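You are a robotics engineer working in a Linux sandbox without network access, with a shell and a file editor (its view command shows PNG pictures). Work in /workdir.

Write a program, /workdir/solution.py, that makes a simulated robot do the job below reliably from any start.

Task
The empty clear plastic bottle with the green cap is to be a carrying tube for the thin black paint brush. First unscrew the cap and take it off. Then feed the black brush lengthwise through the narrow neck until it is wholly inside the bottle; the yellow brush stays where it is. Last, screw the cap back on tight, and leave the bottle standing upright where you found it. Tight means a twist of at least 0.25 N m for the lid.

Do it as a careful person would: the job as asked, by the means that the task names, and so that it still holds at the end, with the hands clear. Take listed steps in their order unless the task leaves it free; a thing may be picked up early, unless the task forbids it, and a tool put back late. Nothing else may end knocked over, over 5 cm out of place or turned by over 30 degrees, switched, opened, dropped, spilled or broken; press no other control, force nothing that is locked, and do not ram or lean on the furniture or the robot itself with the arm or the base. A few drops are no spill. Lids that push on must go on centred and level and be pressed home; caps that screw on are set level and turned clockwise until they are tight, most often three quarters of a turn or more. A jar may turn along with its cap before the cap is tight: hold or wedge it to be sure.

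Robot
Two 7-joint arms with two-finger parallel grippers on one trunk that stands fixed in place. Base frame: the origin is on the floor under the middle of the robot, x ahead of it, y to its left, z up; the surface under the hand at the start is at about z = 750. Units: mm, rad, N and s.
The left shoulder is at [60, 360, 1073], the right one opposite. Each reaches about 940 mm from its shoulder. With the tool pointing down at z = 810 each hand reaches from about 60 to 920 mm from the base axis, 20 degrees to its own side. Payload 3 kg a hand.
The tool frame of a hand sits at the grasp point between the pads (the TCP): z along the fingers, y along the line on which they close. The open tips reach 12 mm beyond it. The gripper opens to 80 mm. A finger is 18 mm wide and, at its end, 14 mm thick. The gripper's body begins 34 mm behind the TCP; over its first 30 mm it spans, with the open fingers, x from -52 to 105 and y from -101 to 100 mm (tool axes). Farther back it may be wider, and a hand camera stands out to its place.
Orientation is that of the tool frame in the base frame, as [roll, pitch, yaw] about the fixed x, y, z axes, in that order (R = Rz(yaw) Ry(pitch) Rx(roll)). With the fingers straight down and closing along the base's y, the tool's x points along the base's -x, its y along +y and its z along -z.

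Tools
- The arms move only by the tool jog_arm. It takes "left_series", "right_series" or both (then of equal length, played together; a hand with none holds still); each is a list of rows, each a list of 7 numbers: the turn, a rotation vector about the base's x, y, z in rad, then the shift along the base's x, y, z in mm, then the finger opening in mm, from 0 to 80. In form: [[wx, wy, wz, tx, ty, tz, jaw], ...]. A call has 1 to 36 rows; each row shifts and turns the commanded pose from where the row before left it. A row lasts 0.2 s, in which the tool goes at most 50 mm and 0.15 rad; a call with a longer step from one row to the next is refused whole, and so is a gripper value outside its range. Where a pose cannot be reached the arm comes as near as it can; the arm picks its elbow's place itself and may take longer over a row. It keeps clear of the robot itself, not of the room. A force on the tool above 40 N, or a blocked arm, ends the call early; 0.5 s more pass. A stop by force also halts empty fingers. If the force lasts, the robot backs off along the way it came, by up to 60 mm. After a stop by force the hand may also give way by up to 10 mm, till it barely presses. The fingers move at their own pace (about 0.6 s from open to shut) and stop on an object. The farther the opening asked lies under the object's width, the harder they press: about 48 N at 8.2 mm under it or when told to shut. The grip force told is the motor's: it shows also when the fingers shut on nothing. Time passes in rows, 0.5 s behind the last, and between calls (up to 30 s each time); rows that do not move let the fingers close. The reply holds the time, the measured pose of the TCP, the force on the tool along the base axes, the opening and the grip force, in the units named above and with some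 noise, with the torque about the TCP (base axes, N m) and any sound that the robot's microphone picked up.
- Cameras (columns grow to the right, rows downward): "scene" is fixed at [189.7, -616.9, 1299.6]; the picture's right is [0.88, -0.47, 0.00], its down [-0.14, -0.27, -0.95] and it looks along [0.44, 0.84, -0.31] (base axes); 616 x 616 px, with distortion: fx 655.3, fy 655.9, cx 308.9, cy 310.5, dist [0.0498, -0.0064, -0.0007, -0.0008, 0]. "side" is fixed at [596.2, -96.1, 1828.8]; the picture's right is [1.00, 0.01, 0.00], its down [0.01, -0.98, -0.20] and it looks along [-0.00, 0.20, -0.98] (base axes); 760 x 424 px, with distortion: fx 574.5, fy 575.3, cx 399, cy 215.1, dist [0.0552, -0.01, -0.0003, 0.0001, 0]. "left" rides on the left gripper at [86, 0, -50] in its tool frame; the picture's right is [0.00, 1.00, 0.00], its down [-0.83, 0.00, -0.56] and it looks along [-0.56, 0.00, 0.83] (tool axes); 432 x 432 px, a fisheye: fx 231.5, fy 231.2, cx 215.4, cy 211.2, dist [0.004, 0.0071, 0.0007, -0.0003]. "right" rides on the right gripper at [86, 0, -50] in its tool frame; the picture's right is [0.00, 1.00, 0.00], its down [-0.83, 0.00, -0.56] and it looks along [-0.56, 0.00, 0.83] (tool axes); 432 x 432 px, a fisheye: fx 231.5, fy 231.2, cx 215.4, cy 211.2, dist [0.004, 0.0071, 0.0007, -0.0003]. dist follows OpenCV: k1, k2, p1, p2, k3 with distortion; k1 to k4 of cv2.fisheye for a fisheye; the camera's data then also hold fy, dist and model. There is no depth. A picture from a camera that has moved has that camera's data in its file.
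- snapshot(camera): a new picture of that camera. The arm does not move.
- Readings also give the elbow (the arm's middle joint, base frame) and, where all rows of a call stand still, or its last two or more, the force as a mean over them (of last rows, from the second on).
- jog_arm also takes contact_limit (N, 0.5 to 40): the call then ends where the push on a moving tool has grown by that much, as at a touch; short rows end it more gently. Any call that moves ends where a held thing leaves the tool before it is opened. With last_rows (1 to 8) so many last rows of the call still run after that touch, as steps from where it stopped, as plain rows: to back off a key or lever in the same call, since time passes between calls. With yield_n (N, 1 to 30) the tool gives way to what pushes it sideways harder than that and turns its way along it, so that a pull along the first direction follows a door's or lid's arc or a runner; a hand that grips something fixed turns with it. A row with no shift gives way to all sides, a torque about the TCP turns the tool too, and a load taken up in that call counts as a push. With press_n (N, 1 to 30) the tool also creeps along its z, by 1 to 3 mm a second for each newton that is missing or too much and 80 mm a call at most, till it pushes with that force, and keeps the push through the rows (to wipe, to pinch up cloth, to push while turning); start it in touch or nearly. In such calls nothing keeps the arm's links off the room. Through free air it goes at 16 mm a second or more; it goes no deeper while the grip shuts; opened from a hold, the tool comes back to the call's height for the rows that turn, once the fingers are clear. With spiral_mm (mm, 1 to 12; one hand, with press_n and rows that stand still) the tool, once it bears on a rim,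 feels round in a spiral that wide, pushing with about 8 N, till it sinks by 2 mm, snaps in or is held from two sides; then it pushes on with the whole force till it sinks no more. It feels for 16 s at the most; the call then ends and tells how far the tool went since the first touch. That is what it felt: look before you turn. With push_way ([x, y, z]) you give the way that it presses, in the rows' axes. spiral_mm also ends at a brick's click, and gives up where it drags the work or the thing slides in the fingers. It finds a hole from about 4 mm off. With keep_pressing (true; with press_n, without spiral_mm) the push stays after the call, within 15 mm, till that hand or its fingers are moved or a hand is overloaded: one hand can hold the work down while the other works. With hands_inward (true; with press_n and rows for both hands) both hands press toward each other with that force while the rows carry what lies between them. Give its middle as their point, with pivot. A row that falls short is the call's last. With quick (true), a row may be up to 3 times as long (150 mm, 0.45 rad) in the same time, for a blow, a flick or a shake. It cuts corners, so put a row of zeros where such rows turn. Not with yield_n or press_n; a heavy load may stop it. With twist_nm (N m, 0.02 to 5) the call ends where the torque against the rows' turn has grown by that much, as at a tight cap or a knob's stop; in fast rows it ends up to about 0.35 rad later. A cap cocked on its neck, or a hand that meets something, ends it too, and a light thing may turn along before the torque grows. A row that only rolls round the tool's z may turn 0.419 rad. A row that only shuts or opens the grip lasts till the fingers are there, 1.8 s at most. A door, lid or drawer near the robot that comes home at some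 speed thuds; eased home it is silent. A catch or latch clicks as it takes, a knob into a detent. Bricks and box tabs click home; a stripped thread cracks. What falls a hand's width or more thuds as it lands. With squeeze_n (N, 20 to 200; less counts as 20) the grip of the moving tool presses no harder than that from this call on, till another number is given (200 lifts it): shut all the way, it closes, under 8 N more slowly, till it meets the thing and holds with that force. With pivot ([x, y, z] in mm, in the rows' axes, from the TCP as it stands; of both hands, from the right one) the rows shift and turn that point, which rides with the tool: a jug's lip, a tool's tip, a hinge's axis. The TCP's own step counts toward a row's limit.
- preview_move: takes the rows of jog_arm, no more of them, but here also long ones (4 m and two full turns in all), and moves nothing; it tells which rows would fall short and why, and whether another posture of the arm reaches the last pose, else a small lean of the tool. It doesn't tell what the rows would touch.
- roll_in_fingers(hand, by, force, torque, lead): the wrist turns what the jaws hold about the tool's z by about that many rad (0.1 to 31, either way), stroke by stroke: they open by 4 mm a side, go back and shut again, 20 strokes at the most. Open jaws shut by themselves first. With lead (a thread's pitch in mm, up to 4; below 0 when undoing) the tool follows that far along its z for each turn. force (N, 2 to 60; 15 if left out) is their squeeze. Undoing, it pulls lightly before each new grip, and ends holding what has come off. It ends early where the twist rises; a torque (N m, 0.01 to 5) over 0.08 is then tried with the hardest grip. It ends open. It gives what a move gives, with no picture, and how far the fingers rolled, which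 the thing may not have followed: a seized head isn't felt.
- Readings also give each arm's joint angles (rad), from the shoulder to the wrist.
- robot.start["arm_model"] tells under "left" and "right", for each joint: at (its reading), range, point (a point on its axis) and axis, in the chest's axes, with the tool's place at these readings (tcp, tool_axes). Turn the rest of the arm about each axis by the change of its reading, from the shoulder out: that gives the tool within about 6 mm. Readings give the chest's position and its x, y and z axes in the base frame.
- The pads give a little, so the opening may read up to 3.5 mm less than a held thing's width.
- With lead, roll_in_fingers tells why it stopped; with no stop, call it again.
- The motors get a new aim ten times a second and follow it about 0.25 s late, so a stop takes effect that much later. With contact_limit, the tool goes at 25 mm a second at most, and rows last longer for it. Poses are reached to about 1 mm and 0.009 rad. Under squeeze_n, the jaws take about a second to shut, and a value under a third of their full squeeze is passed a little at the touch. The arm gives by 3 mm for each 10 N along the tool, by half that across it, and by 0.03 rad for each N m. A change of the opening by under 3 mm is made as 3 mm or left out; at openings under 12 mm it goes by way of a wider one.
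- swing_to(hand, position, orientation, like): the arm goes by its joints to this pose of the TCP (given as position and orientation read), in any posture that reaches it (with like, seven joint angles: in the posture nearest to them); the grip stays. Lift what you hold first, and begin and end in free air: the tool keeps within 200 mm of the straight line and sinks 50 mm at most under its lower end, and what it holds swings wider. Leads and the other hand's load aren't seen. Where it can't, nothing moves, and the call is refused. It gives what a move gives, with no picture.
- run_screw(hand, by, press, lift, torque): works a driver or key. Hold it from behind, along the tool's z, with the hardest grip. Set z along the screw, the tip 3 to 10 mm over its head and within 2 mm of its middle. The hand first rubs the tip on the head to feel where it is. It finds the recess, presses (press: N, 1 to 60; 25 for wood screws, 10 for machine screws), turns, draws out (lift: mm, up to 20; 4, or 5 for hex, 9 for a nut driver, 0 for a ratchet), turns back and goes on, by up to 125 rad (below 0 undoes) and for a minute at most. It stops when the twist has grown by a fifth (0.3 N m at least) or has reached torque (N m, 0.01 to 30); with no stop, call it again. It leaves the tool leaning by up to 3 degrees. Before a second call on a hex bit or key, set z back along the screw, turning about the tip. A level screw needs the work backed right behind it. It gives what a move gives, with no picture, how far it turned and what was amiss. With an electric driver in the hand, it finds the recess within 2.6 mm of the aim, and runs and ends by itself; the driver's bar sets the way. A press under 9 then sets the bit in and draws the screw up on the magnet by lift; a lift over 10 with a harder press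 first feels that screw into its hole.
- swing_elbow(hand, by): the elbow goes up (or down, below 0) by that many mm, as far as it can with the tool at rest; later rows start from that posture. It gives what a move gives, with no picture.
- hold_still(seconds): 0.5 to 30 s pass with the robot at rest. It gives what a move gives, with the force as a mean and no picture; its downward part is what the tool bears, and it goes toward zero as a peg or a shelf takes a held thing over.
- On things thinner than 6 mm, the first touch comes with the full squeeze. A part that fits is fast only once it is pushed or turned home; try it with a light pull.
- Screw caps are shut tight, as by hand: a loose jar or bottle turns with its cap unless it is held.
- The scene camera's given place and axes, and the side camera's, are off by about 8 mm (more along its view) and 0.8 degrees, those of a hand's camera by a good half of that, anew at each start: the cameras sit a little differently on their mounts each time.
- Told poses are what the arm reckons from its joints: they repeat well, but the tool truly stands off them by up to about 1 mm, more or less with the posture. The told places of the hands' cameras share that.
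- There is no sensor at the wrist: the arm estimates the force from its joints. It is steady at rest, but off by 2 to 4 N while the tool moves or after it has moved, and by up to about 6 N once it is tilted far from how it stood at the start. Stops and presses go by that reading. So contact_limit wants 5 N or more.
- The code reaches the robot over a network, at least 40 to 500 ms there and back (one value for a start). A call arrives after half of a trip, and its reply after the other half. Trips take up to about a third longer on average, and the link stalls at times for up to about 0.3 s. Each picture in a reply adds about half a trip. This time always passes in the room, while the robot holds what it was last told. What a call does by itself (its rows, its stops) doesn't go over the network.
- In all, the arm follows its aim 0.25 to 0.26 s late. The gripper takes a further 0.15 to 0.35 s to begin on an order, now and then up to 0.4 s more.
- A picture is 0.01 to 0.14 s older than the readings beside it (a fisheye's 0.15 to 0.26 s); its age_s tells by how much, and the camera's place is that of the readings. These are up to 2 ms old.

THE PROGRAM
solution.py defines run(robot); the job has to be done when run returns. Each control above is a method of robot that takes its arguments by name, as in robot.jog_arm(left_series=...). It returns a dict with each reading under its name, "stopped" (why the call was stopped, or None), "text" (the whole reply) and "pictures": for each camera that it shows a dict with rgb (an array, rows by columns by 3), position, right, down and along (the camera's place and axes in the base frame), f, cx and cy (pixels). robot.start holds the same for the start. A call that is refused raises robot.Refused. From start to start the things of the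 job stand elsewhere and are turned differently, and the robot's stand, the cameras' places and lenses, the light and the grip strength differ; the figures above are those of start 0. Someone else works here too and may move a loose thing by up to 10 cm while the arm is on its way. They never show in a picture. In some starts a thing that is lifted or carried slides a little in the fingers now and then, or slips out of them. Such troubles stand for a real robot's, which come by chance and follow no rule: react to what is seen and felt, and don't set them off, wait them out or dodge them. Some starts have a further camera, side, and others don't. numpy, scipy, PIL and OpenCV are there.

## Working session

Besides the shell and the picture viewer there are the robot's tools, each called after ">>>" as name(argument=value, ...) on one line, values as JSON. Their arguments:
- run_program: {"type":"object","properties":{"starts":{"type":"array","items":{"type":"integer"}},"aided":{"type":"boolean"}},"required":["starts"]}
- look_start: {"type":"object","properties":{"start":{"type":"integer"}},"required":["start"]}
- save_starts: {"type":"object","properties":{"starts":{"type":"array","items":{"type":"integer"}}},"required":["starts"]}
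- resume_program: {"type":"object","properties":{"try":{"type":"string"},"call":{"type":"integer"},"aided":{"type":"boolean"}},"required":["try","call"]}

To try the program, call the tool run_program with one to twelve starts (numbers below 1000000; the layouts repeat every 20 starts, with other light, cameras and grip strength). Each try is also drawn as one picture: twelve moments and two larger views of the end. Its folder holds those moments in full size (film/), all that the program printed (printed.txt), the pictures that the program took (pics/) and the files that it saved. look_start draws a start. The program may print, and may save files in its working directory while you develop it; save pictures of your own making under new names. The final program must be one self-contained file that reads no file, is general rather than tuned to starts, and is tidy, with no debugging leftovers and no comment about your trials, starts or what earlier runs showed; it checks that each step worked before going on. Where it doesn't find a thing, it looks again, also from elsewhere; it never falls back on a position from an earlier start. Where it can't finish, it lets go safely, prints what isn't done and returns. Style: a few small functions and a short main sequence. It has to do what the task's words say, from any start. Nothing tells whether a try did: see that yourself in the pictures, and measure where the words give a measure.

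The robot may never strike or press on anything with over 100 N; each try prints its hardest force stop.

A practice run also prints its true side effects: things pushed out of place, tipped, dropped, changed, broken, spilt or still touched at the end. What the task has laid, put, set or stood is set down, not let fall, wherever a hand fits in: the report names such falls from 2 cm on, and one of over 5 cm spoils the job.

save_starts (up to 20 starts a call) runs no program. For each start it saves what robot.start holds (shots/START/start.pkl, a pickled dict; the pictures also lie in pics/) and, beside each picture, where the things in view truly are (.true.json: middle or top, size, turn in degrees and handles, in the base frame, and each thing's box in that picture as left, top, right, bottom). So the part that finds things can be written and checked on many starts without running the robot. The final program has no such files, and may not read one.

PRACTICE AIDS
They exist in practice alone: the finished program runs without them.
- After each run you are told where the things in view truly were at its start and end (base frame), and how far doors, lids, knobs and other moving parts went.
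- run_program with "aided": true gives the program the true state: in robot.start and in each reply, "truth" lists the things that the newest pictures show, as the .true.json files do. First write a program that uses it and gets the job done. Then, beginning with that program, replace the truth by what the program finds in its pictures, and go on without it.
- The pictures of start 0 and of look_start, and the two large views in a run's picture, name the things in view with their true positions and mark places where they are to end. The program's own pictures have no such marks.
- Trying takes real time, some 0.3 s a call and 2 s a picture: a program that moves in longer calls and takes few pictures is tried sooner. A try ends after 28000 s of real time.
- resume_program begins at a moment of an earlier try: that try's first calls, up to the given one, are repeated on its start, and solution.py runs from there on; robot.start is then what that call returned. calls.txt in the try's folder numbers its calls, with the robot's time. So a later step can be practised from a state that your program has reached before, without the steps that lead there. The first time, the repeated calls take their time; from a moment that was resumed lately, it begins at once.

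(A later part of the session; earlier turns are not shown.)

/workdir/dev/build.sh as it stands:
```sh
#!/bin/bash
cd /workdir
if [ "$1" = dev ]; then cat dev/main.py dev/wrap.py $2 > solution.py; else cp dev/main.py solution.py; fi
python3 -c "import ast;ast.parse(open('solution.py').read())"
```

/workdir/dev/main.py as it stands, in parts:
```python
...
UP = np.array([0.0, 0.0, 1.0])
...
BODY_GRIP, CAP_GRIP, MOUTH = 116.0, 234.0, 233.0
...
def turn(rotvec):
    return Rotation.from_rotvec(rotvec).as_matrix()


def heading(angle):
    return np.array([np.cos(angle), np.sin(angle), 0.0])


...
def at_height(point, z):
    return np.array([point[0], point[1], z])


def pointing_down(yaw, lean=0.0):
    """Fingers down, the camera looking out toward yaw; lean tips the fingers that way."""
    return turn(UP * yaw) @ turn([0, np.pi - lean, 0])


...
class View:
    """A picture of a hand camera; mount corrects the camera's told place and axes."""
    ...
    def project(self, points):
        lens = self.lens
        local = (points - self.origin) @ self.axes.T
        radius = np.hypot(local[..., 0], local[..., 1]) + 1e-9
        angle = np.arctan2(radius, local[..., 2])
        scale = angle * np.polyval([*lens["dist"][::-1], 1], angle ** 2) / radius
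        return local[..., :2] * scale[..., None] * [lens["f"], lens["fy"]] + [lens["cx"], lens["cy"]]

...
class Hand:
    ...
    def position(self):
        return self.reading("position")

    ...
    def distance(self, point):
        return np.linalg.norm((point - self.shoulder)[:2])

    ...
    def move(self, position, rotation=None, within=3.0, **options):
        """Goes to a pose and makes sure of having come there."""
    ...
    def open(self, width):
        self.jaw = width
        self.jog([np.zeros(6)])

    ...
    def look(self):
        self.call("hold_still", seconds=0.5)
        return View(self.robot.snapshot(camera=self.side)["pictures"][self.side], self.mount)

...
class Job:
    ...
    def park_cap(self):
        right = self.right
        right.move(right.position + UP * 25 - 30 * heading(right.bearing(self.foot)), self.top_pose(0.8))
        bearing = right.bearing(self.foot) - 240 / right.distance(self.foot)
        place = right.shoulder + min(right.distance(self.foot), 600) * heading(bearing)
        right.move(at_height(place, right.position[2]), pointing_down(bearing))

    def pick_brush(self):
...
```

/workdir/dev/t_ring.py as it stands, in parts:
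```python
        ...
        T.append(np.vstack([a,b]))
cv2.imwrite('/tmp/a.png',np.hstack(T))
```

```bash
cd /workdir; cat -n dev/main.py
```

```text
     1	"""Puts the black paint brush into the bottle and screws the cap back on.
     2	
     3	The left hand steadies the bottle from the side and handles the brush. The right hand
     4	turns the cap from above and keeps it meanwhile. Units: mm, rad, N; base frame.
     5	"""
     6	from collections import namedtuple
     7	
     8	import cv2
     9	import numpy as np
    10	from scipy import ndimage
    11	from scipy.optimize import least_squares
    12	from scipy.spatial.transform import Rotation
    13	
    14	UP = np.array([0.0, 0.0, 1.0])
    15	TABLE_Z = 750.0
    16	FINGER_TIP = 12.5                 # beyond the TCP
    17	PAD_CENTRE = (4.9, 2.1, 0.1)      # tool x, y outside the opening, z
    18	
    19	# The bottle is described by its foot, the middle of its base; heights count from there.
    20	Band = namedtuple("Band", "middle radius height hollow")
    21	CAPPED = Band(224.6, 14.7, 20.6, False)     # the green cap together with its seal ring
    22	RING = Band(216.5, 14.5, 4.5, True)         # the green seal ring, which stays on the neck
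    23	BODY_GRIP, CAP_GRIP, MOUTH = 116.0, 234.0, 233.0
    24	CAP_MIDDLE, CAP_HEIGHT = 228.0, 15.5
    25	
    26	HANDLE_LENGTH = 138.0             # the black part of the brush
    27	FERRULE_GRIP = 12.0               # beyond the handle's thick end
    28	BRUSH_RADIUS = 3.0
    29	
    30	
    31	class Setback(Exception):
    32	    """A step did not have the result that it should have."""
    33	
    34	
    35	# ---------------------------------------------------------------- geometry
    36	
    37	def unit(vector):
    38	    return vector / np.linalg.norm(vector)
    39	
    40	
    41	def turn(rotvec):
    42	    return Rotation.from_rotvec(rotvec).as_matrix()
    43	
    44	
    45	def heading(angle):
    46	    return np.array([np.cos(angle), np.sin(angle), 0.0])
    47	
    48	
    49	def circle(count):
    50	    angles = np.arange(count) * 2 * np.pi / count
    51	    return np.c_[np.cos(angles), np.sin(angles)]
    52	
    53	
    54	def at_height(point, z):
    55	    return np.array([point[0], point[1], z])
    56	
    57	
    58	def pointing_down(yaw, lean=0.0):
    59	    """Fingers down, the camera looking out toward yaw; lean tips the fingers that way."""
    60	    return turn(UP * yaw) @ turn([0, np.pi - lean, 0])
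    61	
    62	
    63	def pointing_level(yaw):
    64	    """Fingers level toward yaw, the camera on top."""
    65	    return np.c_[UP, np.cross(heading(yaw), UP), heading(yaw)]
    66	
    67	
    68	# ---------------------------------------------------------------- seeing
    69	
    70	SPOKES, NORMALS = circle(60), circle(180)
    71	
    72	
    73	class View:
    74	    """A picture of a hand camera; mount corrects the camera's told place and axes."""
    75	
    76	    def __init__(self, picture, mount):
    77	        self.lens = picture
    78	        self.rgb = picture["rgb"]
    79	        told = Rotation.from_matrix([picture[k] for k in ("right", "down", "along")]).as_matrix()
    80	        self.origin = picture["position"] + mount[:3] @ told
    81	        self.axes = turn(mount[3:]) @ told
    82	
    83	    def project(self, points):
    84	        lens = self.lens
    85	        local = (points - self.origin) @ self.axes.T
    86	        radius = np.hypot(local[..., 0], local[..., 1]) + 1e-9
    87	        angle = np.arctan2(radius, local[..., 2])
    88	        scale = angle * np.polyval([*lens["dist"][::-1], 1], angle ** 2) / radius
    89	        return local[..., :2] * scale[..., None] * [lens["f"], lens["fy"]] + [lens["cx"], lens["cy"]]
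    90	
    91	    def green(self):
    92	        return self.rgb @ np.array([-0.5, 1.0, -0.5])
    93	
    94	    def bright(self):
    95	        return self.rgb.max(2).astype(float)
    96	
    97	
    98	def sample(image, pixels):
    99	    return ndimage.map_coordinates(image, [pixels[..., 1], pixels[..., 0]], order=1)
   100	
   101	
   102	def level_grid(centre, half):
   103	    """Points 1 mm apart on a level square."""
   104	    steps = np.arange(-half, half + 1.0)
   105	    return centre + np.stack(np.meshgrid(steps, steps, [0.0], indexing="ij"), -1)[:, :, 0]
   106	
   107	
   108	def dark_centre(view, pixel, half=55, zoom=3):
   109	    """The middle of the largest dark patch near a pixel."""
   110	    u, v = pixel.round().astype(int) - half
   111	    patch = view.rgb[v:v + 2 * half, u:u + 2 * half].mean(2)
   112	    dark, light = np.percentile(patch, [4, 60])
   113	    mask = cv2.resize(patch, None, fx=zoom, fy=zoom) < dark + 0.3 * (light - dark)
   114	    labels, count = ndimage.label(ndimage.binary_opening(mask, np.ones((13, 13))))
   115	    if not count:
   116	        raise Setback("a finger pad is not to be seen")
   117	    row, column = ndimage.center_of_mass(labels == np.bincount(labels.ravel())[1:].argmax() + 1)
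   118	    return np.array([u, v]) + (np.array([column, row]) + 0.5) / zoom - 0.5
   119	
   120	
   121	def cylinder(centre, radius, height, axes=np.eye(3)):
   122	    """Points on the two rims of a cylinder along the last of the axes."""
   123	    rim = radius * circle(48)
   124	    ends = [np.c_[rim, np.full(len(rim), z)] for z in (height / 2, -height / 2)]
   125	    return centre + np.vstack(ends) @ axes.T
   126	
   127	
   128	def outline(view, points, hub):
   129	    """How far the points' convex outline lies from the pixel hub, along each spoke."""
   130	    support = ((view.project(points) - hub) @ NORMALS.T).max(0)
   131	    return (support / np.maximum(SPOKES @ NORMALS.T, 1e-3)).min(1)
   132	
   133	
   134	def green_edge(view, points, span):
   135	    """Where green ends along each spoke, within span pixels of the points' outline."""
   136	    hub = view.project(points.mean(0))
   137	    reach = outline(view, points, hub)[:, None] + np.arange(-span - 3, span + 3.1, 0.2)
   138	    profile = sample(view.green(), hub + reach[..., None] * SPOKES[:, None])
   139	    fall = -5 * ndimage.gaussian_filter1d(profile, 5, axis=1, order=1)[:, 15:-15]
   140	    return hub, reach[np.arange(len(SPOKES)), fall.argmax(1) + 15], fall.max(1) > 2.5
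   141	
   142	
   143	def fit_green(views, shape, guess, slack):
   144	    """Fits shape(parameters) to the green outline. Gives the parameters and the share that fits."""
   145	    fitted = guess
   146	    for span in (7, 4, 2.5):
   147	        edges = [green_edge(view, shape(fitted), span) for view in views]
   148	        clear = np.concatenate([edge[2] for edge in edges])
   149	
   150	        def misfit(parameters):
   151	            gaps = [outline(view, shape(parameters), hub) - reach
   152	                    for view, (hub, reach, _) in zip(views, edges)]
   153	            return np.r_[np.concatenate(gaps) * clear, (parameters - guess) / slack]
   154	
   155	        result = least_squares(misfit, fitted, loss="cauchy", f_scale=span / 4, x_scale=slack)
   156	        fitted = result.x
   157	    return fitted, np.mean(clear & (np.abs(result.fun[:len(clear)]) < 1.2))
   158	
   159	
   160	def spot_band(views, band, foot, half):
   161	    """The foot, within half of the given one, at which the views best show the band."""
   162	    grid = level_grid(foot + UP * band.middle, half + 30)
   163	    radius = np.linalg.norm(level_grid(np.zeros(3), 30), axis=2)
   164	    inside = (radius < band.radius + 1) & (radius > (band.radius - 4 if band.hollow else -1))
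   165	    outside = (radius > band.radius + (4 if band.hollow else 10)) & (radius < 30)
   166	    if band.hollow:
   167	        outside |= radius < band.radius - 7
   168	    kernel = inside / inside.sum() - outside / outside.sum()
   169	    green = sum(sample(np.clip(view.green(), 0, 40), view.project(grid)) for view in views)
   170	    score = cv2.filter2D(green, -1, kernel)[30:-30, 30:-30]
   171	    return grid[30:-30, 30:-30].reshape(-1, 3)[score.argmax()] - UP * band.middle
   172	
   173	
   174	def see_bottle(views, band, foot, half=130, z_slack=0.02):
   175	    """The bottle's foot as the views show it, or None."""
   176	    def shape(place):
   177	        return cylinder(place + UP * band.middle, band.radius, band.height)
   178	
   179	    guess = spot_band(views, band, foot, half)
   180	    found, share = fit_green(views, shape, guess, np.array([10, 10, z_slack]))
   181	    return found if share > 0.6 else None
   182	
   183	
   184	def see_brush(view, centre, half):
   185	    """The thin and the thick end of the black handle on the table near centre, or None."""
   186	    grid = level_grid(centre, half)
   187	    light = sample(view.bright(), view.project(grid))
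   188	    darkness = 1 - light / (ndimage.grey_closing(light, size=15) + 1)
   189	    labels, _ = ndimage.label(darkness > 0.42, np.ones((3, 3)))
   190	    for label in np.flatnonzero(np.bincount(labels.ravel()) > 250)[1:]:
   191	        points = grid[labels == label]
   192	        middle = points.mean(0)
   193	        way, across = np.linalg.svd(points - middle, full_matrices=False)[2][:2]
   194	        along = (points - middle) @ way
   195	        if abs(np.ptp(along) - HANDLE_LENGTH) < 14 and np.std((points - middle) @ across) < 3:
   196	            thin, thick = sorted([along.min(), along.max()], key=abs, reverse=True)
   197	            return middle + thin * way, middle + thick * way
   198	    return None
   199	
   200	
   201	# ---------------------------------------------------------------- the hands
   202	
   203	class Hand:
   204	    """An arm with its gripper and camera. Both hands share the newest readings."""
   205	
   206	    def __init__(self, robot, side, readings):
   207	        self.robot, self.side, self.readings = robot, side, readings
   208	        self.shoulder = np.add(readings["chest position"], readings["arm_model"][side]["point"][0])
   209	        self.jaw = 80.0
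   210	        self.mount = np.zeros(6)
   211	
   212	    def reading(self, name):
   213	        return np.array(self.readings[f"{self.side}_{name}"])
   214	
   215	    @property
   216	    def position(self):
   217	        return self.reading("position")
   218	
   219	    @property
   220	    def rotation(self):
   221	        return Rotation.from_euler("xyz", self.reading("orientation")).as_matrix()
   222	
   223	    def bearing(self, point):
   224	        return np.arctan2(point[1] - self.shoulder[1], point[0] - self.shoulder[0])
   225	
   226	    def distance(self, point):
   227	        return np.linalg.norm((point - self.shoulder)[:2])
   228	
   229	    def call(self, control, **arguments):
   230	        """Runs a control and gives the reason why it stopped, or None."""
   231	        reply = getattr(self.robot, control)(**arguments)
   232	        self.readings.update(reply)
   233	        return reply["stopped"]
   234	
   235	    def jog(self, steps, **options):
   236	        rows = [[*map(float, step), float(self.jaw)] for step in steps]
   237	        for first in range(0, len(rows), 36):
   238	            stopped = self.call("jog_arm", **{f"{self.side}_series": rows[first:first + 36]}, **options)
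   239	            if stopped:
   240	                return stopped
   241	        return None
   242	
   243	    def glide(self, position, rotation=None, pace=40.0, **options):
   244	        """Goes straight toward a pose, easing in and out; pace is the longest row."""
   245	        rotation = self.rotation if rotation is None else rotation
   246	        way = np.r_[Rotation.from_matrix(rotation @ self.rotation.T).as_rotvec(), position - self.position]
   247	        count = 1 + int(np.pi / 2 * max(np.linalg.norm(way[:3]) / 0.145, np.linalg.norm(way[3:]) / pace))
   248	        shares = -np.diff(np.cos(np.linspace(0, np.pi, count + 1))) / 2
   249	        return self.jog(np.outer(shares, way), **options)
   250	
   251	    def move(self, position, rotation=None, within=3.0, **options):
   252	        """Goes to a pose and makes sure of having come there."""
   253	        for _ in range(3):
   254	            stopped = self.glide(position, rotation, **options)
   255	            if stopped:
   256	                raise Setback(f"the {self.side} hand was stopped: {stopped}")
   257	            if np.linalg.norm(position - self.position) < within:
   258	                return
   259	        if np.linalg.norm(position - self.position) > 3.0:
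   260	            raise Setback(f"the {self.side} hand does not reach {position.round()}")
   261	
   262	    def touch_down(self, depth):
   263	        """Sinks until it meets something; tells whether it did."""
   264	        return bool(self.jog([[0, 0, 0, 0, 0, -2]] * int(depth / 2), contact_limit=5))
   265	
   266	    def open(self, width):
   267	        self.jaw = width
   268	        self.jog([np.zeros(6)])
   269	
   270	    def grip(self, force, least, most):
   271	        """Shuts the fingers and makes sure that a thing of the expected width is in them."""
   272	        self.jaw = 0.0
   273	        self.jog([np.zeros(6)], squeeze_n=force)
   274	        if not least < self.reading("gripper_width") < most:
   275	            raise Setback(f"the {self.side} hand shut to {self.reading('gripper_width')} mm")
   276	
   277	    def look(self):
   278	        self.call("hold_still", seconds=0.5)
   279	        return View(self.robot.snapshot(camera=self.side)["pictures"][self.side], self.mount)
   280	
   281	    def calibrate(self):
   282	        """Finds how the camera sits on its mount from where it sees the open finger pads."""
   283	        view = self.look()
   284	        x, y, z = PAD_CENTRE
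   285	        y += self.reading("gripper_width") / 2
   286	        pads = self.position + np.array([[x, -y, z], [x, y, z]]) @ self.rotation.T
   287	        seen = np.array([dark_centre(view, pixel) for pixel in view.project(pads)])
   288	
   289	        def misfit(mount):
   290	            gaps = View(view.lens, mount).project(pads) - seen
   291	            return np.r_[gaps.ravel() / 0.2, mount[:3] / 6, mount[3:] / 0.005]
   292	
   293	        result = least_squares(misfit, self.mount)
   294	        if result.cost > 20:
   295	            raise Setback(f"the {self.side} camera does not show its finger pads clearly")
   296	        self.mount = result.x
   297	
   298	
   299	# ---------------------------------------------------------------- the steps
   300	
   301	class Job:
   302	    """The steps of the job and what is known of the bottle's place."""
   303	
   304	    def __init__(self, robot):
   305	        readings = dict(robot.start)
   306	        self.left, self.right = (Hand(robot, side, readings) for side in ("left", "right"))
   307	        self.foot = None
   308	
   309	    def side_pose(self):
   310	        return pointing_level(self.left.bearing(self.foot) - 0.75)
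   311	
   312	    def top_pose(self, twist=0.0):
   313	        return pointing_down(self.right.bearing(self.foot) + twist)
   314	
   315	    def find_bottle(self):
   316	        right = self.right
   317	        for x, y in [(450, -200), (650, -200), (550, 50), (400, -420), (650, -420)]:
   318	            right.glide(np.array([x, y, TABLE_Z + 480]), pointing_down(0))
   319	            self.foot = see_bottle([right.look()], CAPPED, np.array([x + 80, y, TABLE_Z]), 280, 3)
   320	            if self.foot is not None:
   321	                return
   322	        raise Setback("the bottle is not to be seen")
   323	
   324	    def measure_cap(self):
   325	        right, views = self.right, []
   326	        for twist in (0.8, -0.8):
   327	            right.glide(self.foot + UP * (CAP_GRIP + 45), self.top_pose(twist))
   328	            views.append(right.look())
   329	        foot = see_bottle(views, CAPPED, self.foot, z_slack=5)
   330	        if foot is None:
   331	            raise Setback("the cap is not where it was seen")
   332	        self.foot = foot
   333	
   334	    def hold_bottle(self, band):
   335	        left, rotation = self.left, self.side_pose()
   336	        ahead = rotation[:, 2]
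   337	        left.jaw = 80.0
   338	        left.move(self.foot + UP * 270 - 140 * ahead, rotation)
   339	        for back, up in [(110, 230), (75, BODY_GRIP + 50)]:
   340	            left.move(self.foot + UP * up - back * ahead, rotation)
   341	            foot = see_bottle([left.look()], band, self.foot)
   342	            if foot is None:
   343	                raise Setback("the bottle is not where it was seen")
   344	            self.foot = foot
   345	        left.move(self.foot + UP * BODY_GRIP - 60 * ahead, rotation, within=1)
   346	        left.move(self.foot + UP * BODY_GRIP - 3 * ahead, rotation, within=0.5, pace=12)
   347	        left.grip(25, 50, 68)
   348	
   349	    def let_go_of_bottle(self):
   350	        left = self.left
   351	        left.open(80)
   352	        left.move(left.position - 70 * left.rotation[:, 2], pace=15)
   353	        left.move(left.position - 60 * left.rotation[:, 2] + UP * 150)
   354	
   355	    def take_cap_off(self):
   356	        right = self.right
   357	        self.measure_cap()
   358	        right.jaw = 50.0
   359	        right.move(self.foot + UP * (CAP_GRIP + 20), self.top_pose(-0.8), within=0.5)
   360	        right.move(self.foot + UP * CAP_GRIP, self.top_pose(-0.8), within=0.4, pace=8)
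   361	        right.grip(40, 27, 34)
   362	        for _ in range(3):
   363	            stopped = right.call("roll_in_fingers", hand="right", by=-15, force=30, lead=-3)
   364	            if "come off" in (stopped or ""):
   365	                break
   366	        else:
   367	            raise Setback(f"the cap does not come off: {stopped}")
   368	        right.move(right.position + UP * 25, pace=8)
   369	
   370	    def park_cap(self):
   371	        right = self.right
   372	        right.move(right.position + UP * 25 - 30 * heading(right.bearing(self.foot)), self.top_pose(0.8))
   373	        bearing = right.bearing(self.foot) - 240 / right.distance(self.foot)
   374	        place = right.shoulder + min(right.distance(self.foot), 600) * heading(bearing)
   375	        right.move(at_height(place, right.position[2]), pointing_down(bearing))
   376	
   377	    def pick_brush(self):
   378	        left, z = self.left, self.foot[2]
   379	        left.jaw = 80.0
   380	        left.move(np.array([450, 250, z + 370]), pointing_down(0.3))
   381	        for x, y in [(480, 170), (650, 170), (480, -50)]:
   382	            left.glide(np.array([x, y, z + 300]), pointing_down(0))
   383	            ends = see_brush(left.look(), np.array([x + 20, y, z + BRUSH_RADIUS]), 300)
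   384	            if ends:
   385	                break
   386	        else:
   387	            raise Setback("the black brush is not to be seen")
   388	        for height in (120, 55):
   389	            thin, thick = ends
   390	            way = unit(thin - thick)
   391	            rotation = pointing_down(np.arctan2(way[1], way[0]))
   392	            left.move(at_height(thick + way * 20, z + height + 60), rotation)
   393	            ends = see_brush(left.look(), (thin + thick) / 2, 200)
   394	            if not ends:
   395	                raise Setback("the black brush is not where it was seen")
   396	        thin, thick = ends
   397	        way = unit(thin - thick)
   398	        rotation = pointing_down(np.arctan2(way[1], way[0]))
   399	        left.jaw = 26.0
   400	        left.move(at_height(thick - way * FERRULE_GRIP, z + FINGER_TIP + 10), rotation, within=0.7)
   401	        if not left.touch_down(18):
   402	            raise Setback("the table was not felt")
   403	        left.jog([[0, 0, 0, 0, 0, 0.7]])
   404	        left.grip(30, 2, 9)
   405	        self.tip = (thin - left.position) @ left.rotation
   406	        left.move(left.position + UP * 40, pace=15)
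   407	
   408	    def feed_brush(self):
   409	        left, rotation = self.left, self.side_pose()
   410	        left.move(at_height(left.position, self.foot[2] + 420))
   411	        left.move(np.array([450, 250, self.foot[2] + 420]), pointing_down(0.3))
   412	        left.move(left.position, rotation)
   413	        for back in (150, 80):
   414	            left.move(self.foot + UP * (MOUTH + (20 if back == 150 else 175)) - back * rotation[:, 2], rotation)
   415	            foot = see_bottle([left.look()], RING, self.foot)
   416	            if foot is not None:
   417	                self.foot = foot
   418	        left.move(self.foot + UP * (MOUTH + 20) - rotation @ self.tip, rotation, within=0.7)
   419	        left.look()
   420	        left.move(self.foot + UP * (MOUTH + 13) - rotation[:, 2] * self.tip[2], rotation, pace=12)
   421	        left.open(16)
   422	        left.look()
   423	        left.move(left.position + UP * 20 - 100 * rotation[:, 2])
   424	
   425	    def put_cap_on(self):
   426	        right, rotation = self.right, self.top_pose(0.8)
   427	        right.move(self.foot + UP * (CAP_GRIP + 50), rotation, within=0.5)
   428	        foot = see_bottle([right.look()], RING, self.foot, 20)
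   429	        if foot is not None:
   430	            self.foot = foot
   431	        right.move(self.foot + UP * (CAP_GRIP + 20), rotation, within=0.3)
   432	        right.touch_down(24)
   433	        if right.position[2] > self.foot[2] + CAP_GRIP + 7:
   434	            right.jog([np.zeros(6)] * 3, press_n=8, spiral_mm=4)
   435	        if right.position[2] > self.foot[2] + CAP_GRIP + 7:
   436	            raise Setback("the cap does not go onto the neck")
   437	        stopped = right.call("roll_in_fingers", hand="right", by=15, force=30, lead=3, torque=0.45)
   438	        if "torque asked" not in (stopped or ""):
   439	            raise Setback(f"the cap did not get tight: {stopped}")
   440	        right.jaw = 60.0
   441	        right.move(right.position + UP * 45, pace=15)
   442	        right.look()
   443	
   444	
   445	def run(robot):
   446	    job = Job(robot)
   447	    try:
   448	        job.left.calibrate()
   449	        job.right.calibrate()
   450	        job.left.move(np.array([450, 300, 1200.0]), pointing_down(0.3))
   451	        job.find_bottle()
   452	        job.measure_cap()
   453	        job.hold_bottle(CAPPED)
   454	        job.take_cap_off()
   455	        job.park_cap()
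   456	        job.let_go_of_bottle()
   457	        job.pick_brush()
   458	        job.feed_brush()
   459	        job.hold_bottle(RING)
   460	        job.put_cap_on()
   461	        job.let_go_of_bottle()
   462	    except (Setback, robot.Refused) as reason:
   463	        print(f"Not done: {reason}")
```

```bash
cd /workdir; cut -c1-260 runs/007_start7/log.txt; ls runs/007_start7 runs/007_start7/film
```

```text
  2  snap left #0
      truth soda[570, -54, 866] y154 t0  | blac[480, 150, 753] y180 t89  | lid[570, -54, 978] y154 t0 
  4  snap right #1
      truth soda[570, -54, 866] y154 t0  | blac[480, 150, 753] y180 t89  | lid[570, -54, 978] y154 t0 
  5 t4  jog_ L [450.0, 300.1, 1199.8] w 80.0 F [0.4, 1.3, 2.2] Tz 0.14 q [0.1, -0.5, 0.0, 2.3, 0.0, 1.4, 0.4]   
  6 t6 find_bottle jog_ R [450.0, -199.8, 1230.0] w 80.0 F [1.4, 0.4, 1.5] Tz -0.15 q [0.3, -0.4, 0.1, 2.1, 0.0, 1.5, 0.4]   
  8 find_bottle snap right #2
      truth soda[570, -54, 866] y154 t0  | blac[480, 150, 753] y180 t89  | lid[570, -54, 978] y154 t0 
       fit_green [[571.02, -53.45, 748.49], 1.0]
       see_bottle [571.02, -53.45, 748.49]
  9 t11 measure_cap jog_ R [571.3, -53.6, 1027.2] w 80.0 F [0.7, -1.2, 1.5] Tz -0.04 q [0.4, 0.2, 0.1, 1.9, -0.0, 1.0, -0.8]   
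 11 measure_cap snap right #3
      truth soda[570, -54, 866] y154 t0  | blac[480, 150, 753] y180 t89  | lid[570, -54, 978] y154 t0 
 12 t16 measure_cap jog_ R [571.1, -53.7, 1027.6] w 80.0 F [1.7, -0.1, 1.7] Tz -0.02 q [0.5, 0.2, 0.0, 2.0, -0.0, 1.0, 0.8]   
 14 measure_cap snap right #4
      truth soda[570, -54, 866] y154 t0  | blac[480, 150, 753] y180 t89  | lid[570, -54, 978] y154 t0 
       fit_green [[569.56, -53.63, 750.56], 0.77]
       see_bottle [569.56, -53.63, 750.56]
 15 t23 hold_bottle jog_ L [550.3, 84.0, 1020.7] w 80.0 F [4.1, -0.6, 4.9] Tz -0.46 q [0.2, 0.2, 0.0, 2.4, 1.8, 1.4, 0.6]   
 16 t24 hold_bottle jog_ L [554.0, 55.4, 980.6] w 80.0 F [3.1, 0.3, 4.1] Tz -0.4 q [0.2, 0.3, 0.0, 2.3, 1.9, 1.4, 0.5]   
 18 hold_bottle snap left #5
      truth soda[570, -54, 866] y154 t0  | blac[480, 150, 753] y180 t89  | lid[570, -54, 978] y154 t0 
       fit_green [[569.74, -52.02, 750.56], 1.0]
       see_bottle [569.74, -52.02, 750.56]
 19 t26 hold_bottle jog_ L [559.6, 22.1, 916.9] w 80.0 F [3.2, 0.3, 5.3] Tz -0.32 q [0.2, 0.5, 0.1, 2.2, 2.0, 1.4, 0.4]   
 21 hold_bottle snap left #6
      truth soda[570, -54, 866] y154 t0  | blac[480, 150, 753] y180 t89  | lid[570, -54, 978] y154 t0 
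       fit_green [[569.06, -49.83, 750.57], 0.93]
       see_bottle [569.06, -49.83, 750.57]
 22 t28 hold_bottle jog_ L [560.8, 9.1, 867.1] w 80.0 F [3.3, 0.0, 5.3] Tz -0.34 q [0.2, 0.6, 0.1, 2.1, 2.0, 1.4, 0.3]   
 23 t30 hold_bottle jog_ L [568.3, -46.3, 866.5] w 80.0 F [2.5, 1.5, 3.1] Tz -0.26 q [0.3, 0.7, 0.1, 2.0, 2.1, 1.3, 0.3]   
 24 t31 hold_bottle jog_ L [569.0, -47.4, 866.4] w 80.0 F [2.9, 0.5, 4.0] Tz -0.3 q [0.3, 0.7, 0.1, 2.0, 2.1, 1.3, 0.3]   
 25 t32 hold_bottle jog_ L [568.2, -46.0, 866.7] w 80.0 F [2.6, -0.1, 4.3] Tz -0.32 q [0.3, 0.7, 0.1, 2.0, 2.1, 1.3, 0.3]   
 26 t34 hold_bottle jog_ L [568.2, -46.0, 866.9] w 60.0 F [2.3, -0.1, 4.4] Tz -0.33 q [0.3, 0.7, 0.1, 2.0, 2.1, 1.3, 0.3] {'squeeze_n': 25}  
 27 t38 take_cap_off/measure_cap jog_ R [568.3, -50.4, 1029.8] w 80.0 F [0.9, 0.8, 1.1] Tz -0.22 q [0.4, 0.2, 0.2, 1.9, -0.0, 1.0, -0.8]   
 29 take_cap_off/measure_cap snap right #7
      truth soda[569, -54, 866] y154 t0  | blac[480, 150, 753] y180 t89  | lid[569, -54, 978] y154 t0 
 30 t43 take_cap_off/measure_cap jog_ R [569.9, -50.1, 1029.4] w 80.0 F [0.9, -1.2, 2.6] Tz -0.14 q [0.5, 0.2, 0.1, 1.9, -0.0, 1.0, 0.8]   
 32 take_cap_off/measure_cap snap right #8
      truth soda[569, -54, 866] y154 t0  | blac[480, 150, 753] y180 t89  | lid[569, -54, 978] y154 t0 
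       fit_green [[568.96, -53.76, 750.52], 0.82]
       see_bottle [568.96, -53.76, 750.52]
 33 t46 take_cap_off jog_ R [569.1, -54.0, 1004.6] w 50.0 F [0.2, -0.4, 2.1] Tz -0.18 q [0.5, 0.2, 0.1, 2.0, -0.0, 1.0, 0.8]   
 34 t47 take_cap_off jog_ R [568.7, -53.8, 984.8] w 50.0 F [-0.1, 0.2, 3.2] Tz -0.03 q [0.5, 0.2, 0.1, 2.0, -0.0, 0.9, 0.8]   
 35 t49 take_cap_off jog_ R [568.7, -53.8, 985.0] w 30.8 F [0.0, 0.2, 3.1] Tz -0.01 q [0.5, 0.2, 0.1, 2.0, -0.0, 0.9, 0.8] {'squeeze_n': 40}  
 36 t81 take_cap_off roll R [567.8, -54.7, 994.1] w 30.9 F [1.7, 2.5, 0.9] Tz -0.21 q [0.0, 0.2, 0.5, 2.0, -0.2, 0.9, -3.3] {'by': -15, 'force': 30, 'lead': -3} ['fingers rolled: -7.348', 'strokes: 4'] STOP it has come off its thread and is still held
 37 t82 take_cap_off jog_ R [568.1, -55.1, 1019.6] w 30.8 F [0.3, -0.4, 0.8] Tz -0.26 q [0.0, 0.2, 0.5, 2.0, -0.1, 1.0, -3.3]   
 38 t89 park_cap jog_ R [541.5, -69.7, 1044.3] w 30.8 F [0.7, 0.2, 4.0] Tz 0.0 q [0.2, 0.1, 0.4, 2.1, -0.0, 1.0, -0.8]   
 39 t91 park_cap jog_ R [631.4, -245.5, 1044.3] w 20.9 F [0.2, 0.9, 0.7] Tz -0.06 q [0.0, 0.1, 0.2, 2.0, -0.0, 1.0, -0.1]  ['heard: thud'] STOP stopped in row 11 (right hand): the held thing left the tool; the commanded pose is now the measured one
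SETBACK the right hand was stopped: stopped in row 11 (right hand): the held thing left the tool; the commanded pose is now the measured one
runs/007_start7:
calls.txt
film
film.png
log.pkl
log.txt
pics
printed.txt
solution.py

runs/007_start7/film:
00_0s.png
01_6s.png
02_12s.png
03_17s.png
04_23s.png
05_28s.png
06_34s.png
07_39s.png
08_44s.png
09_81s.png
10_89s.png
11_91s.png
```

```bash
cd /workdir; cut -c1-260 runs/007_start4/log.txt | tail -22; cat runs/007_start7/calls.txt | tail -8 | cut -c1-300
```

```text
 26 t34 hold_bottle jog_ L [338.6, -237.2, 866.3] w 60.2 F [-3.2, -1.3, -0.1] Tz 0.4 q [0.7, 0.7, 0.3, 2.0, 2.0, 1.2, 0.3] {'squeeze_n': 25}  
 27 t38 take_cap_off/measure_cap jog_ R [338.8, -241.1, 1029.6] w 80.0 F [-0.1, 1.0, 0.1] Tz -0.08 q [0.4, -0.8, -0.0, 2.9, -0.0, 1.0, -0.8]   
 29 take_cap_off/measure_cap snap right #7
      truth soda[337, -244, 866] y9 t0  | blac[480, 150, 753] y-180 t89  | lid[337, -244, 978] y9 t0 
 30 t43 take_cap_off/measure_cap jog_ R [337.7, -240.3, 1029.5] w 80.0 F [0.1, 2.1, -0.5] Tz 0.02 q [0.1, -0.8, 0.4, 2.8, 0.3, 1.1, 0.6]   
 32 take_cap_off/measure_cap snap right #8
      truth soda[337, -244, 867] y9 t0  | blac[480, 150, 753] y-180 t89  | lid[337, -244, 979] y9 t0 
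       fit_green [[337.38, -243.56, 750.58], 0.94]
       see_bottle [337.38, -243.56, 750.58]
 33 t46 take_cap_off jog_ R [337.5, -243.1, 1005.2] w 50.0 F [0.2, 1.3, -0.7] Tz -0.03 q [0.1, -0.8, 0.4, 2.9, 0.3, 1.0, 0.6]   
 34 t46 take_cap_off jog_ R [337.5, -244.4, 1004.0] w 50.0 F [0.1, 0.9, -0.7] Tz 0.1 q [0.1, -0.8, 0.4, 2.9, 0.3, 1.0, 0.6]   
 35 t47 take_cap_off jog_ R [337.6, -242.9, 1005.1] w 50.0 F [0.3, 0.2, -0.8] Tz 0.04 q [0.1, -0.8, 0.4, 2.9, 0.3, 1.0, 0.6]   
 36 t49 take_cap_off jog_ R [336.2, -244.2, 984.5] w 50.0 F [0.8, -0.6, -1.3] Tz 0.02 q [0.1, -0.7, 0.4, 2.9, 0.3, 0.9, 0.6]   
 37 t50 take_cap_off jog_ R [338.3, -243.5, 984.7] w 50.0 F [-0.2, -0.6, -2.1] Tz 0.05 q [0.1, -0.7, 0.4, 2.9, 0.3, 0.9, 0.6]   
 38 t50 take_cap_off jog_ R [337.2, -243.3, 984.6] w 50.0 F [-0.1, -0.6, -2.0] Tz -0.03 q [0.1, -0.7, 0.4, 2.9, 0.3, 0.9, 0.6]   
 39 t52 take_cap_off jog_ R [337.2, -243.3, 984.7] w 30.8 F [-0.2, -0.5, -1.9] Tz -0.03 q [0.1, -0.7, 0.4, 2.9, 0.3, 0.9, 0.6] {'squeeze_n': 40}  
 40 t70 take_cap_off roll R [336.6, -243.0, 992.3] w 30.8 F [0.0, 0.5, -1.5] Tz -0.1 q [1.1, -0.9, -0.8, 2.9, -0.7, 1.1, -3.6] {'by': -15, 'force': 30, 'lead': -3} ['fingers rolled: -4.904', 'strokes: 3'] STOP it has come off its thread and is still held
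 41 t71 take_cap_off jog_ R [337.0, -243.3, 1017.5] w 30.8 F [1.3, 0.3, -2.5] Tz -0.11 q [1.2, -1.0, -0.8, 2.8, -0.7, 1.3, -3.5]   
 42 t74 park_cap jog_ R [331.8, -243.8, 1022.3] w 30.8 F [0.5, -0.4, -1.2] Tz -0.09 q [1.7, -1.7, -1.0, 2.8, -1.1, 1.9, -3.6]   
 43 t75 park_cap jog_ R [330.5, -241.7, 1023.3] w 30.8 F [1.9, 0.0, -1.1] Tz 0.03 q [1.8, -1.7, -1.0, 2.8, -1.1, 1.9, -3.6]   
 44 t77 park_cap jog_ R [329.4, -238.5, 1025.2] w 30.8 F [0.2, 0.7, -1.2] Tz -0.08 q [1.8, -1.7, -1.0, 2.7, -1.1, 1.9, -3.6]   
SETBACK the right hand does not reach [ 309. -255. 1042.]
32 44.4 s snapshot
33 45.7 s jog_arm
34 47.1 s jog_arm
35 48.9 s jog_arm
36 81.0 s roll_in_fingers
37 82.5 s jog_arm
38 88.9 s jog_arm
39 91.4 s jog_arm
```

View /workdir/runs/007_start7/film.png

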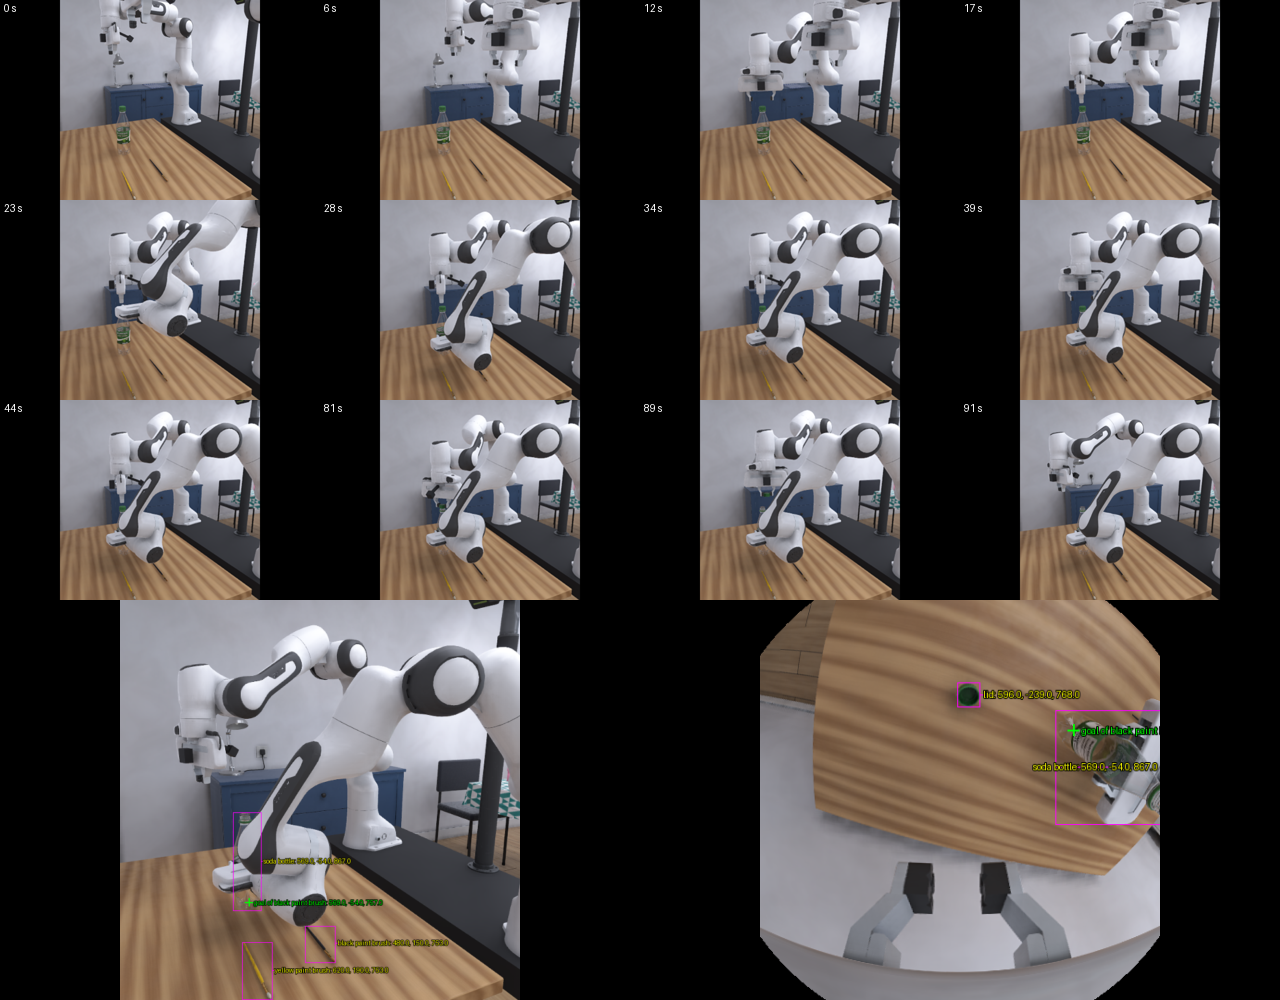

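View /workdir/start0/pics/000_side.png

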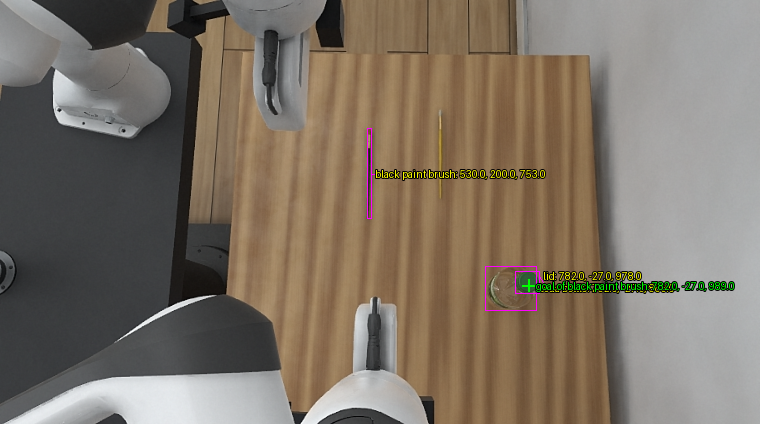

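```bash
cd /workdir; cat dev/cam.py | head -50; cat dev/aik.py | head -70; cat > /tmp/r.py <<'E'
import sys; sys.path.insert(0,'dev')
import pickle, numpy as np, cv2
from main import *
ims=[]
for s in (7,4):
    L=pickle.load(open(f'runs/007_start{s}/log.pkl','rb'))
    v=View(L[2][2],np.zeros(6))
    xs=np.arange(150,1050,2.);ys=np.arange(-650,550,2.)
    g=np.stack(np.meshgrid(xs,ys,[750.],indexing='ij'),-1)[:,:,0]
    p=v.project(g).astype(np.float32)
    im=cv2.remap(v.rgb,p[...,0],p[...,1],cv2.INTER_LINEAR)
    for y in range(-600,550,100): cv2.putText(im,str(y),(int((y+650)/2)-12,12),0,.35,(255,0,0)); im[14:24,int((y+650)/2)]=(255,0,0)
    for x in range(200,1050,100): cv2.putText(im,str(x),(2,int((x-150)/2)+4),0,.35,(255,0,0)); im[int((x-150)/2),28:38]=(255,0,0)
    ims.append(im)
cv2.imwrite('/tmp/a.png',np.hstack(ims)[...,::-1])
E
python3 /tmp/r.py
```

```text
import numpy as np, cv2
def project(pic,P):
    A=np.array([pic['right'],pic['down'],pic['along']]); q=(np.asarray(P,float)-pic['position'])@A.T
    k=pic['dist']; r=np.hypot(q[...,0],q[...,1])+1e-9
    if pic['model']=='fisheye':
        t=np.arctan2(r,q[...,2]); d=t*(1+k[0]*t**2+k[1]*t**4+k[2]*t**6+k[3]*t**8)
    else:
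        t=r/q[...,2]; d=t*(1+k[0]*t**2+k[1]*t**4)
    return np.stack([pic['cx']+pic['f']*d*q[...,0]/r,pic['cy']+pic['fy']*d*q[...,1]/r],-1)
def rectify(pic,o,u,v,nu,nv,s):
    a,b=np.meshgrid(np.arange(nu)*s,np.arange(nv)*s)
    uv=project(pic,np.array(o)+a[...,None]*np.array(u)+b[...,None]*np.array(v)).astype(np.float32)
    return cv2.remap(pic['rgb'],uv[...,0],uv[...,1],cv2.INTER_CUBIC)
"""Analytic-ish IK by sweeping q7 (Panda geometry) for feasibility studies."""
import numpy as np
from kin import *
def fkb(arm,Q):
    n=len(Q);R=np.tile(np.eye(3),(n,1,1));t=np.zeros((n,3));P=[];A=[]
    for i in range(7):
        P.append(R@arm.pt[i]+t);A.append(R@arm.ax[i])
        a=arm.ax[i];K=np.array([[0,-a[2],a[1]],[a[2],0,-a[0]],[-a[1],a[0],0]]);th=(Q[:,i]-arm.q0[i])[:,None,None]
        r=np.eye(3)+np.sin(th)*K+(1-np.cos(th))*(K@K)
        t=t+np.einsum('nij,nj->ni',R,arm.pt[i]-r@arm.pt[i]);R=R@r
    return R@arm.p+t,R@arm.R,np.stack(P,1),np.stack(A,1)
def ikb(arm,p,R,n=60,it=60,seed=0):
    rng=np.random.default_rng(seed);lo,hi=arm.lim.T
    Q=rng.uniform(lo,hi,(n,7));Q[:,0]*=0.5;Q[:,2]*=0.5;mid=(lo+hi)/2;half=(hi-lo)/2
    for k in range(it):
        pp,RR,P,A=fkb(arm,Q)
        e=np.c_[(p-pp)/300,Rot.from_matrix(R@RR.transpose(0,2,1)).as_rotvec()]
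        J=np.concatenate([np.cross(A,pp[:,None]-P)/300,A],2).transpose(0,2,1)
        Jp=J.transpose(0,2,1)@np.linalg.inv(J@J.transpose(0,2,1)+1e-3*np.eye(6))
        g=-np.sign(Q-mid)*np.exp(-(half-np.abs(Q-mid))/0.3)*(0.5 if k<it-10 else 0)
        dq=np.einsum('nij,nj->ni',Jp,e)+np.einsum('nij,nj->ni',np.eye(7)-Jp@J,g)
        dq*=np.minimum(1,0.4/np.abs(dq).max(1))[:,None]
        Q=np.clip(Q+dq,lo,hi)
    err=np.linalg.norm(e,axis=1)*300
    m=np.minimum(Q-lo,hi-Q).min(1)
    ok=(err<1)&(P[:,3,2]>900)
    if not ok.any(): return None,-1
    i=np.argmax(np.where(ok,m,-1));return Q[i],m[i]
if __name__=='__main__':
    np.set_printoptions(precision=2,suppress=True,linewidth=200)
    L=Arm('left')
    flip=np.diag([-1,-1,1])
    for b in [(782,-27),(679,-231),(570,-54),(377,-90),(337,-244),(408,-305)]:
        print(b,'radial %.0f'%np.degrees(np.arctan2(b[1]-360,b[0]-60)))
        for z,pitch,up in [(850,0,1),(850,20,1),(870,0,0),(870,20,0),(870,35,0),(995,0,1)]:
            out=[]
            for az in range(-150,31,15):
                R=level(np.radians(az),np.radians(pitch))
                if not up:R=R@flip
                q,m=ikb(L,np.array([*b,z]),R,n=30)
                out.append('%4d:%s'%(az,'  -  ' if q is None else '%.2f%s'%(m,'f' if abs(q[4])>1.9 else ' ')))
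            print('  ',z,'%2d'%pitch,up,' '.join(out))
```

View /tmp/a.png

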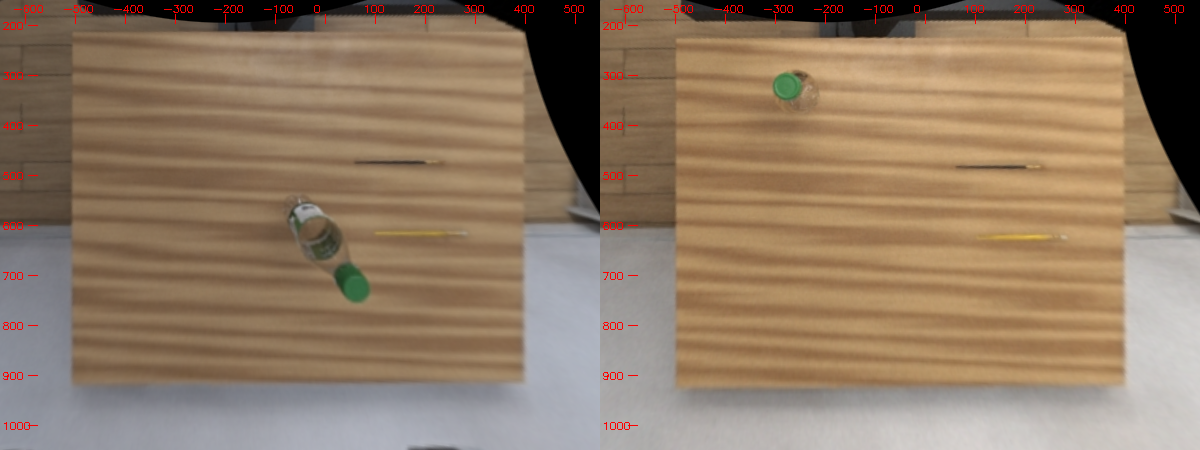

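```bash
cd /workdir
python3 - <<'E'
s=open('dev/main.py').read()
a=s.index("    def park_cap(self):"); b=s.index("    def pick_brush(self):")
s=s[:a]+'''    def park_cap(self):
        right = self.right
        right.move(right.position + UP * 25)
        right.look()
        bearing = right.bearing(self.foot) - 240 / right.distance(self.foot)
        place = right.shoulder + np.clip(right.distance(self.foot), 420, 600) * heading(bearing)
        right.move(at_height(place, right.position[2]), turn(UP * (bearing - right.bearing(self.foot) - 0.5)) @ right.rotation)
        right.move(right.position, pointing_down(bearing + 0.8))
        right.look()

'''+s[b:]
s=s.replace('''        for back, up in [(110, 230), (75, BODY_GRIP + 50)]:''','''        for back, up in [(110, 270)]:''')
s=s.replace('''        left.move(self.foot + UP * BODY_GRIP - 60 * ahead, rotation, within=1)''','''        left.move(self.foot + UP * BODY_GRIP - 80 * ahead, rotation, within=2)
        left.look()''')
s=s.replace('''        left.move(left.position + UP * 40, pace=15)
''','''        left.look()
        left.move(left.position + UP * 40, pace=15)
        left.look()
''')
open('dev/main.py','w').write(s)
E
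dev/build.sh dev
```

```text
(no output)
```

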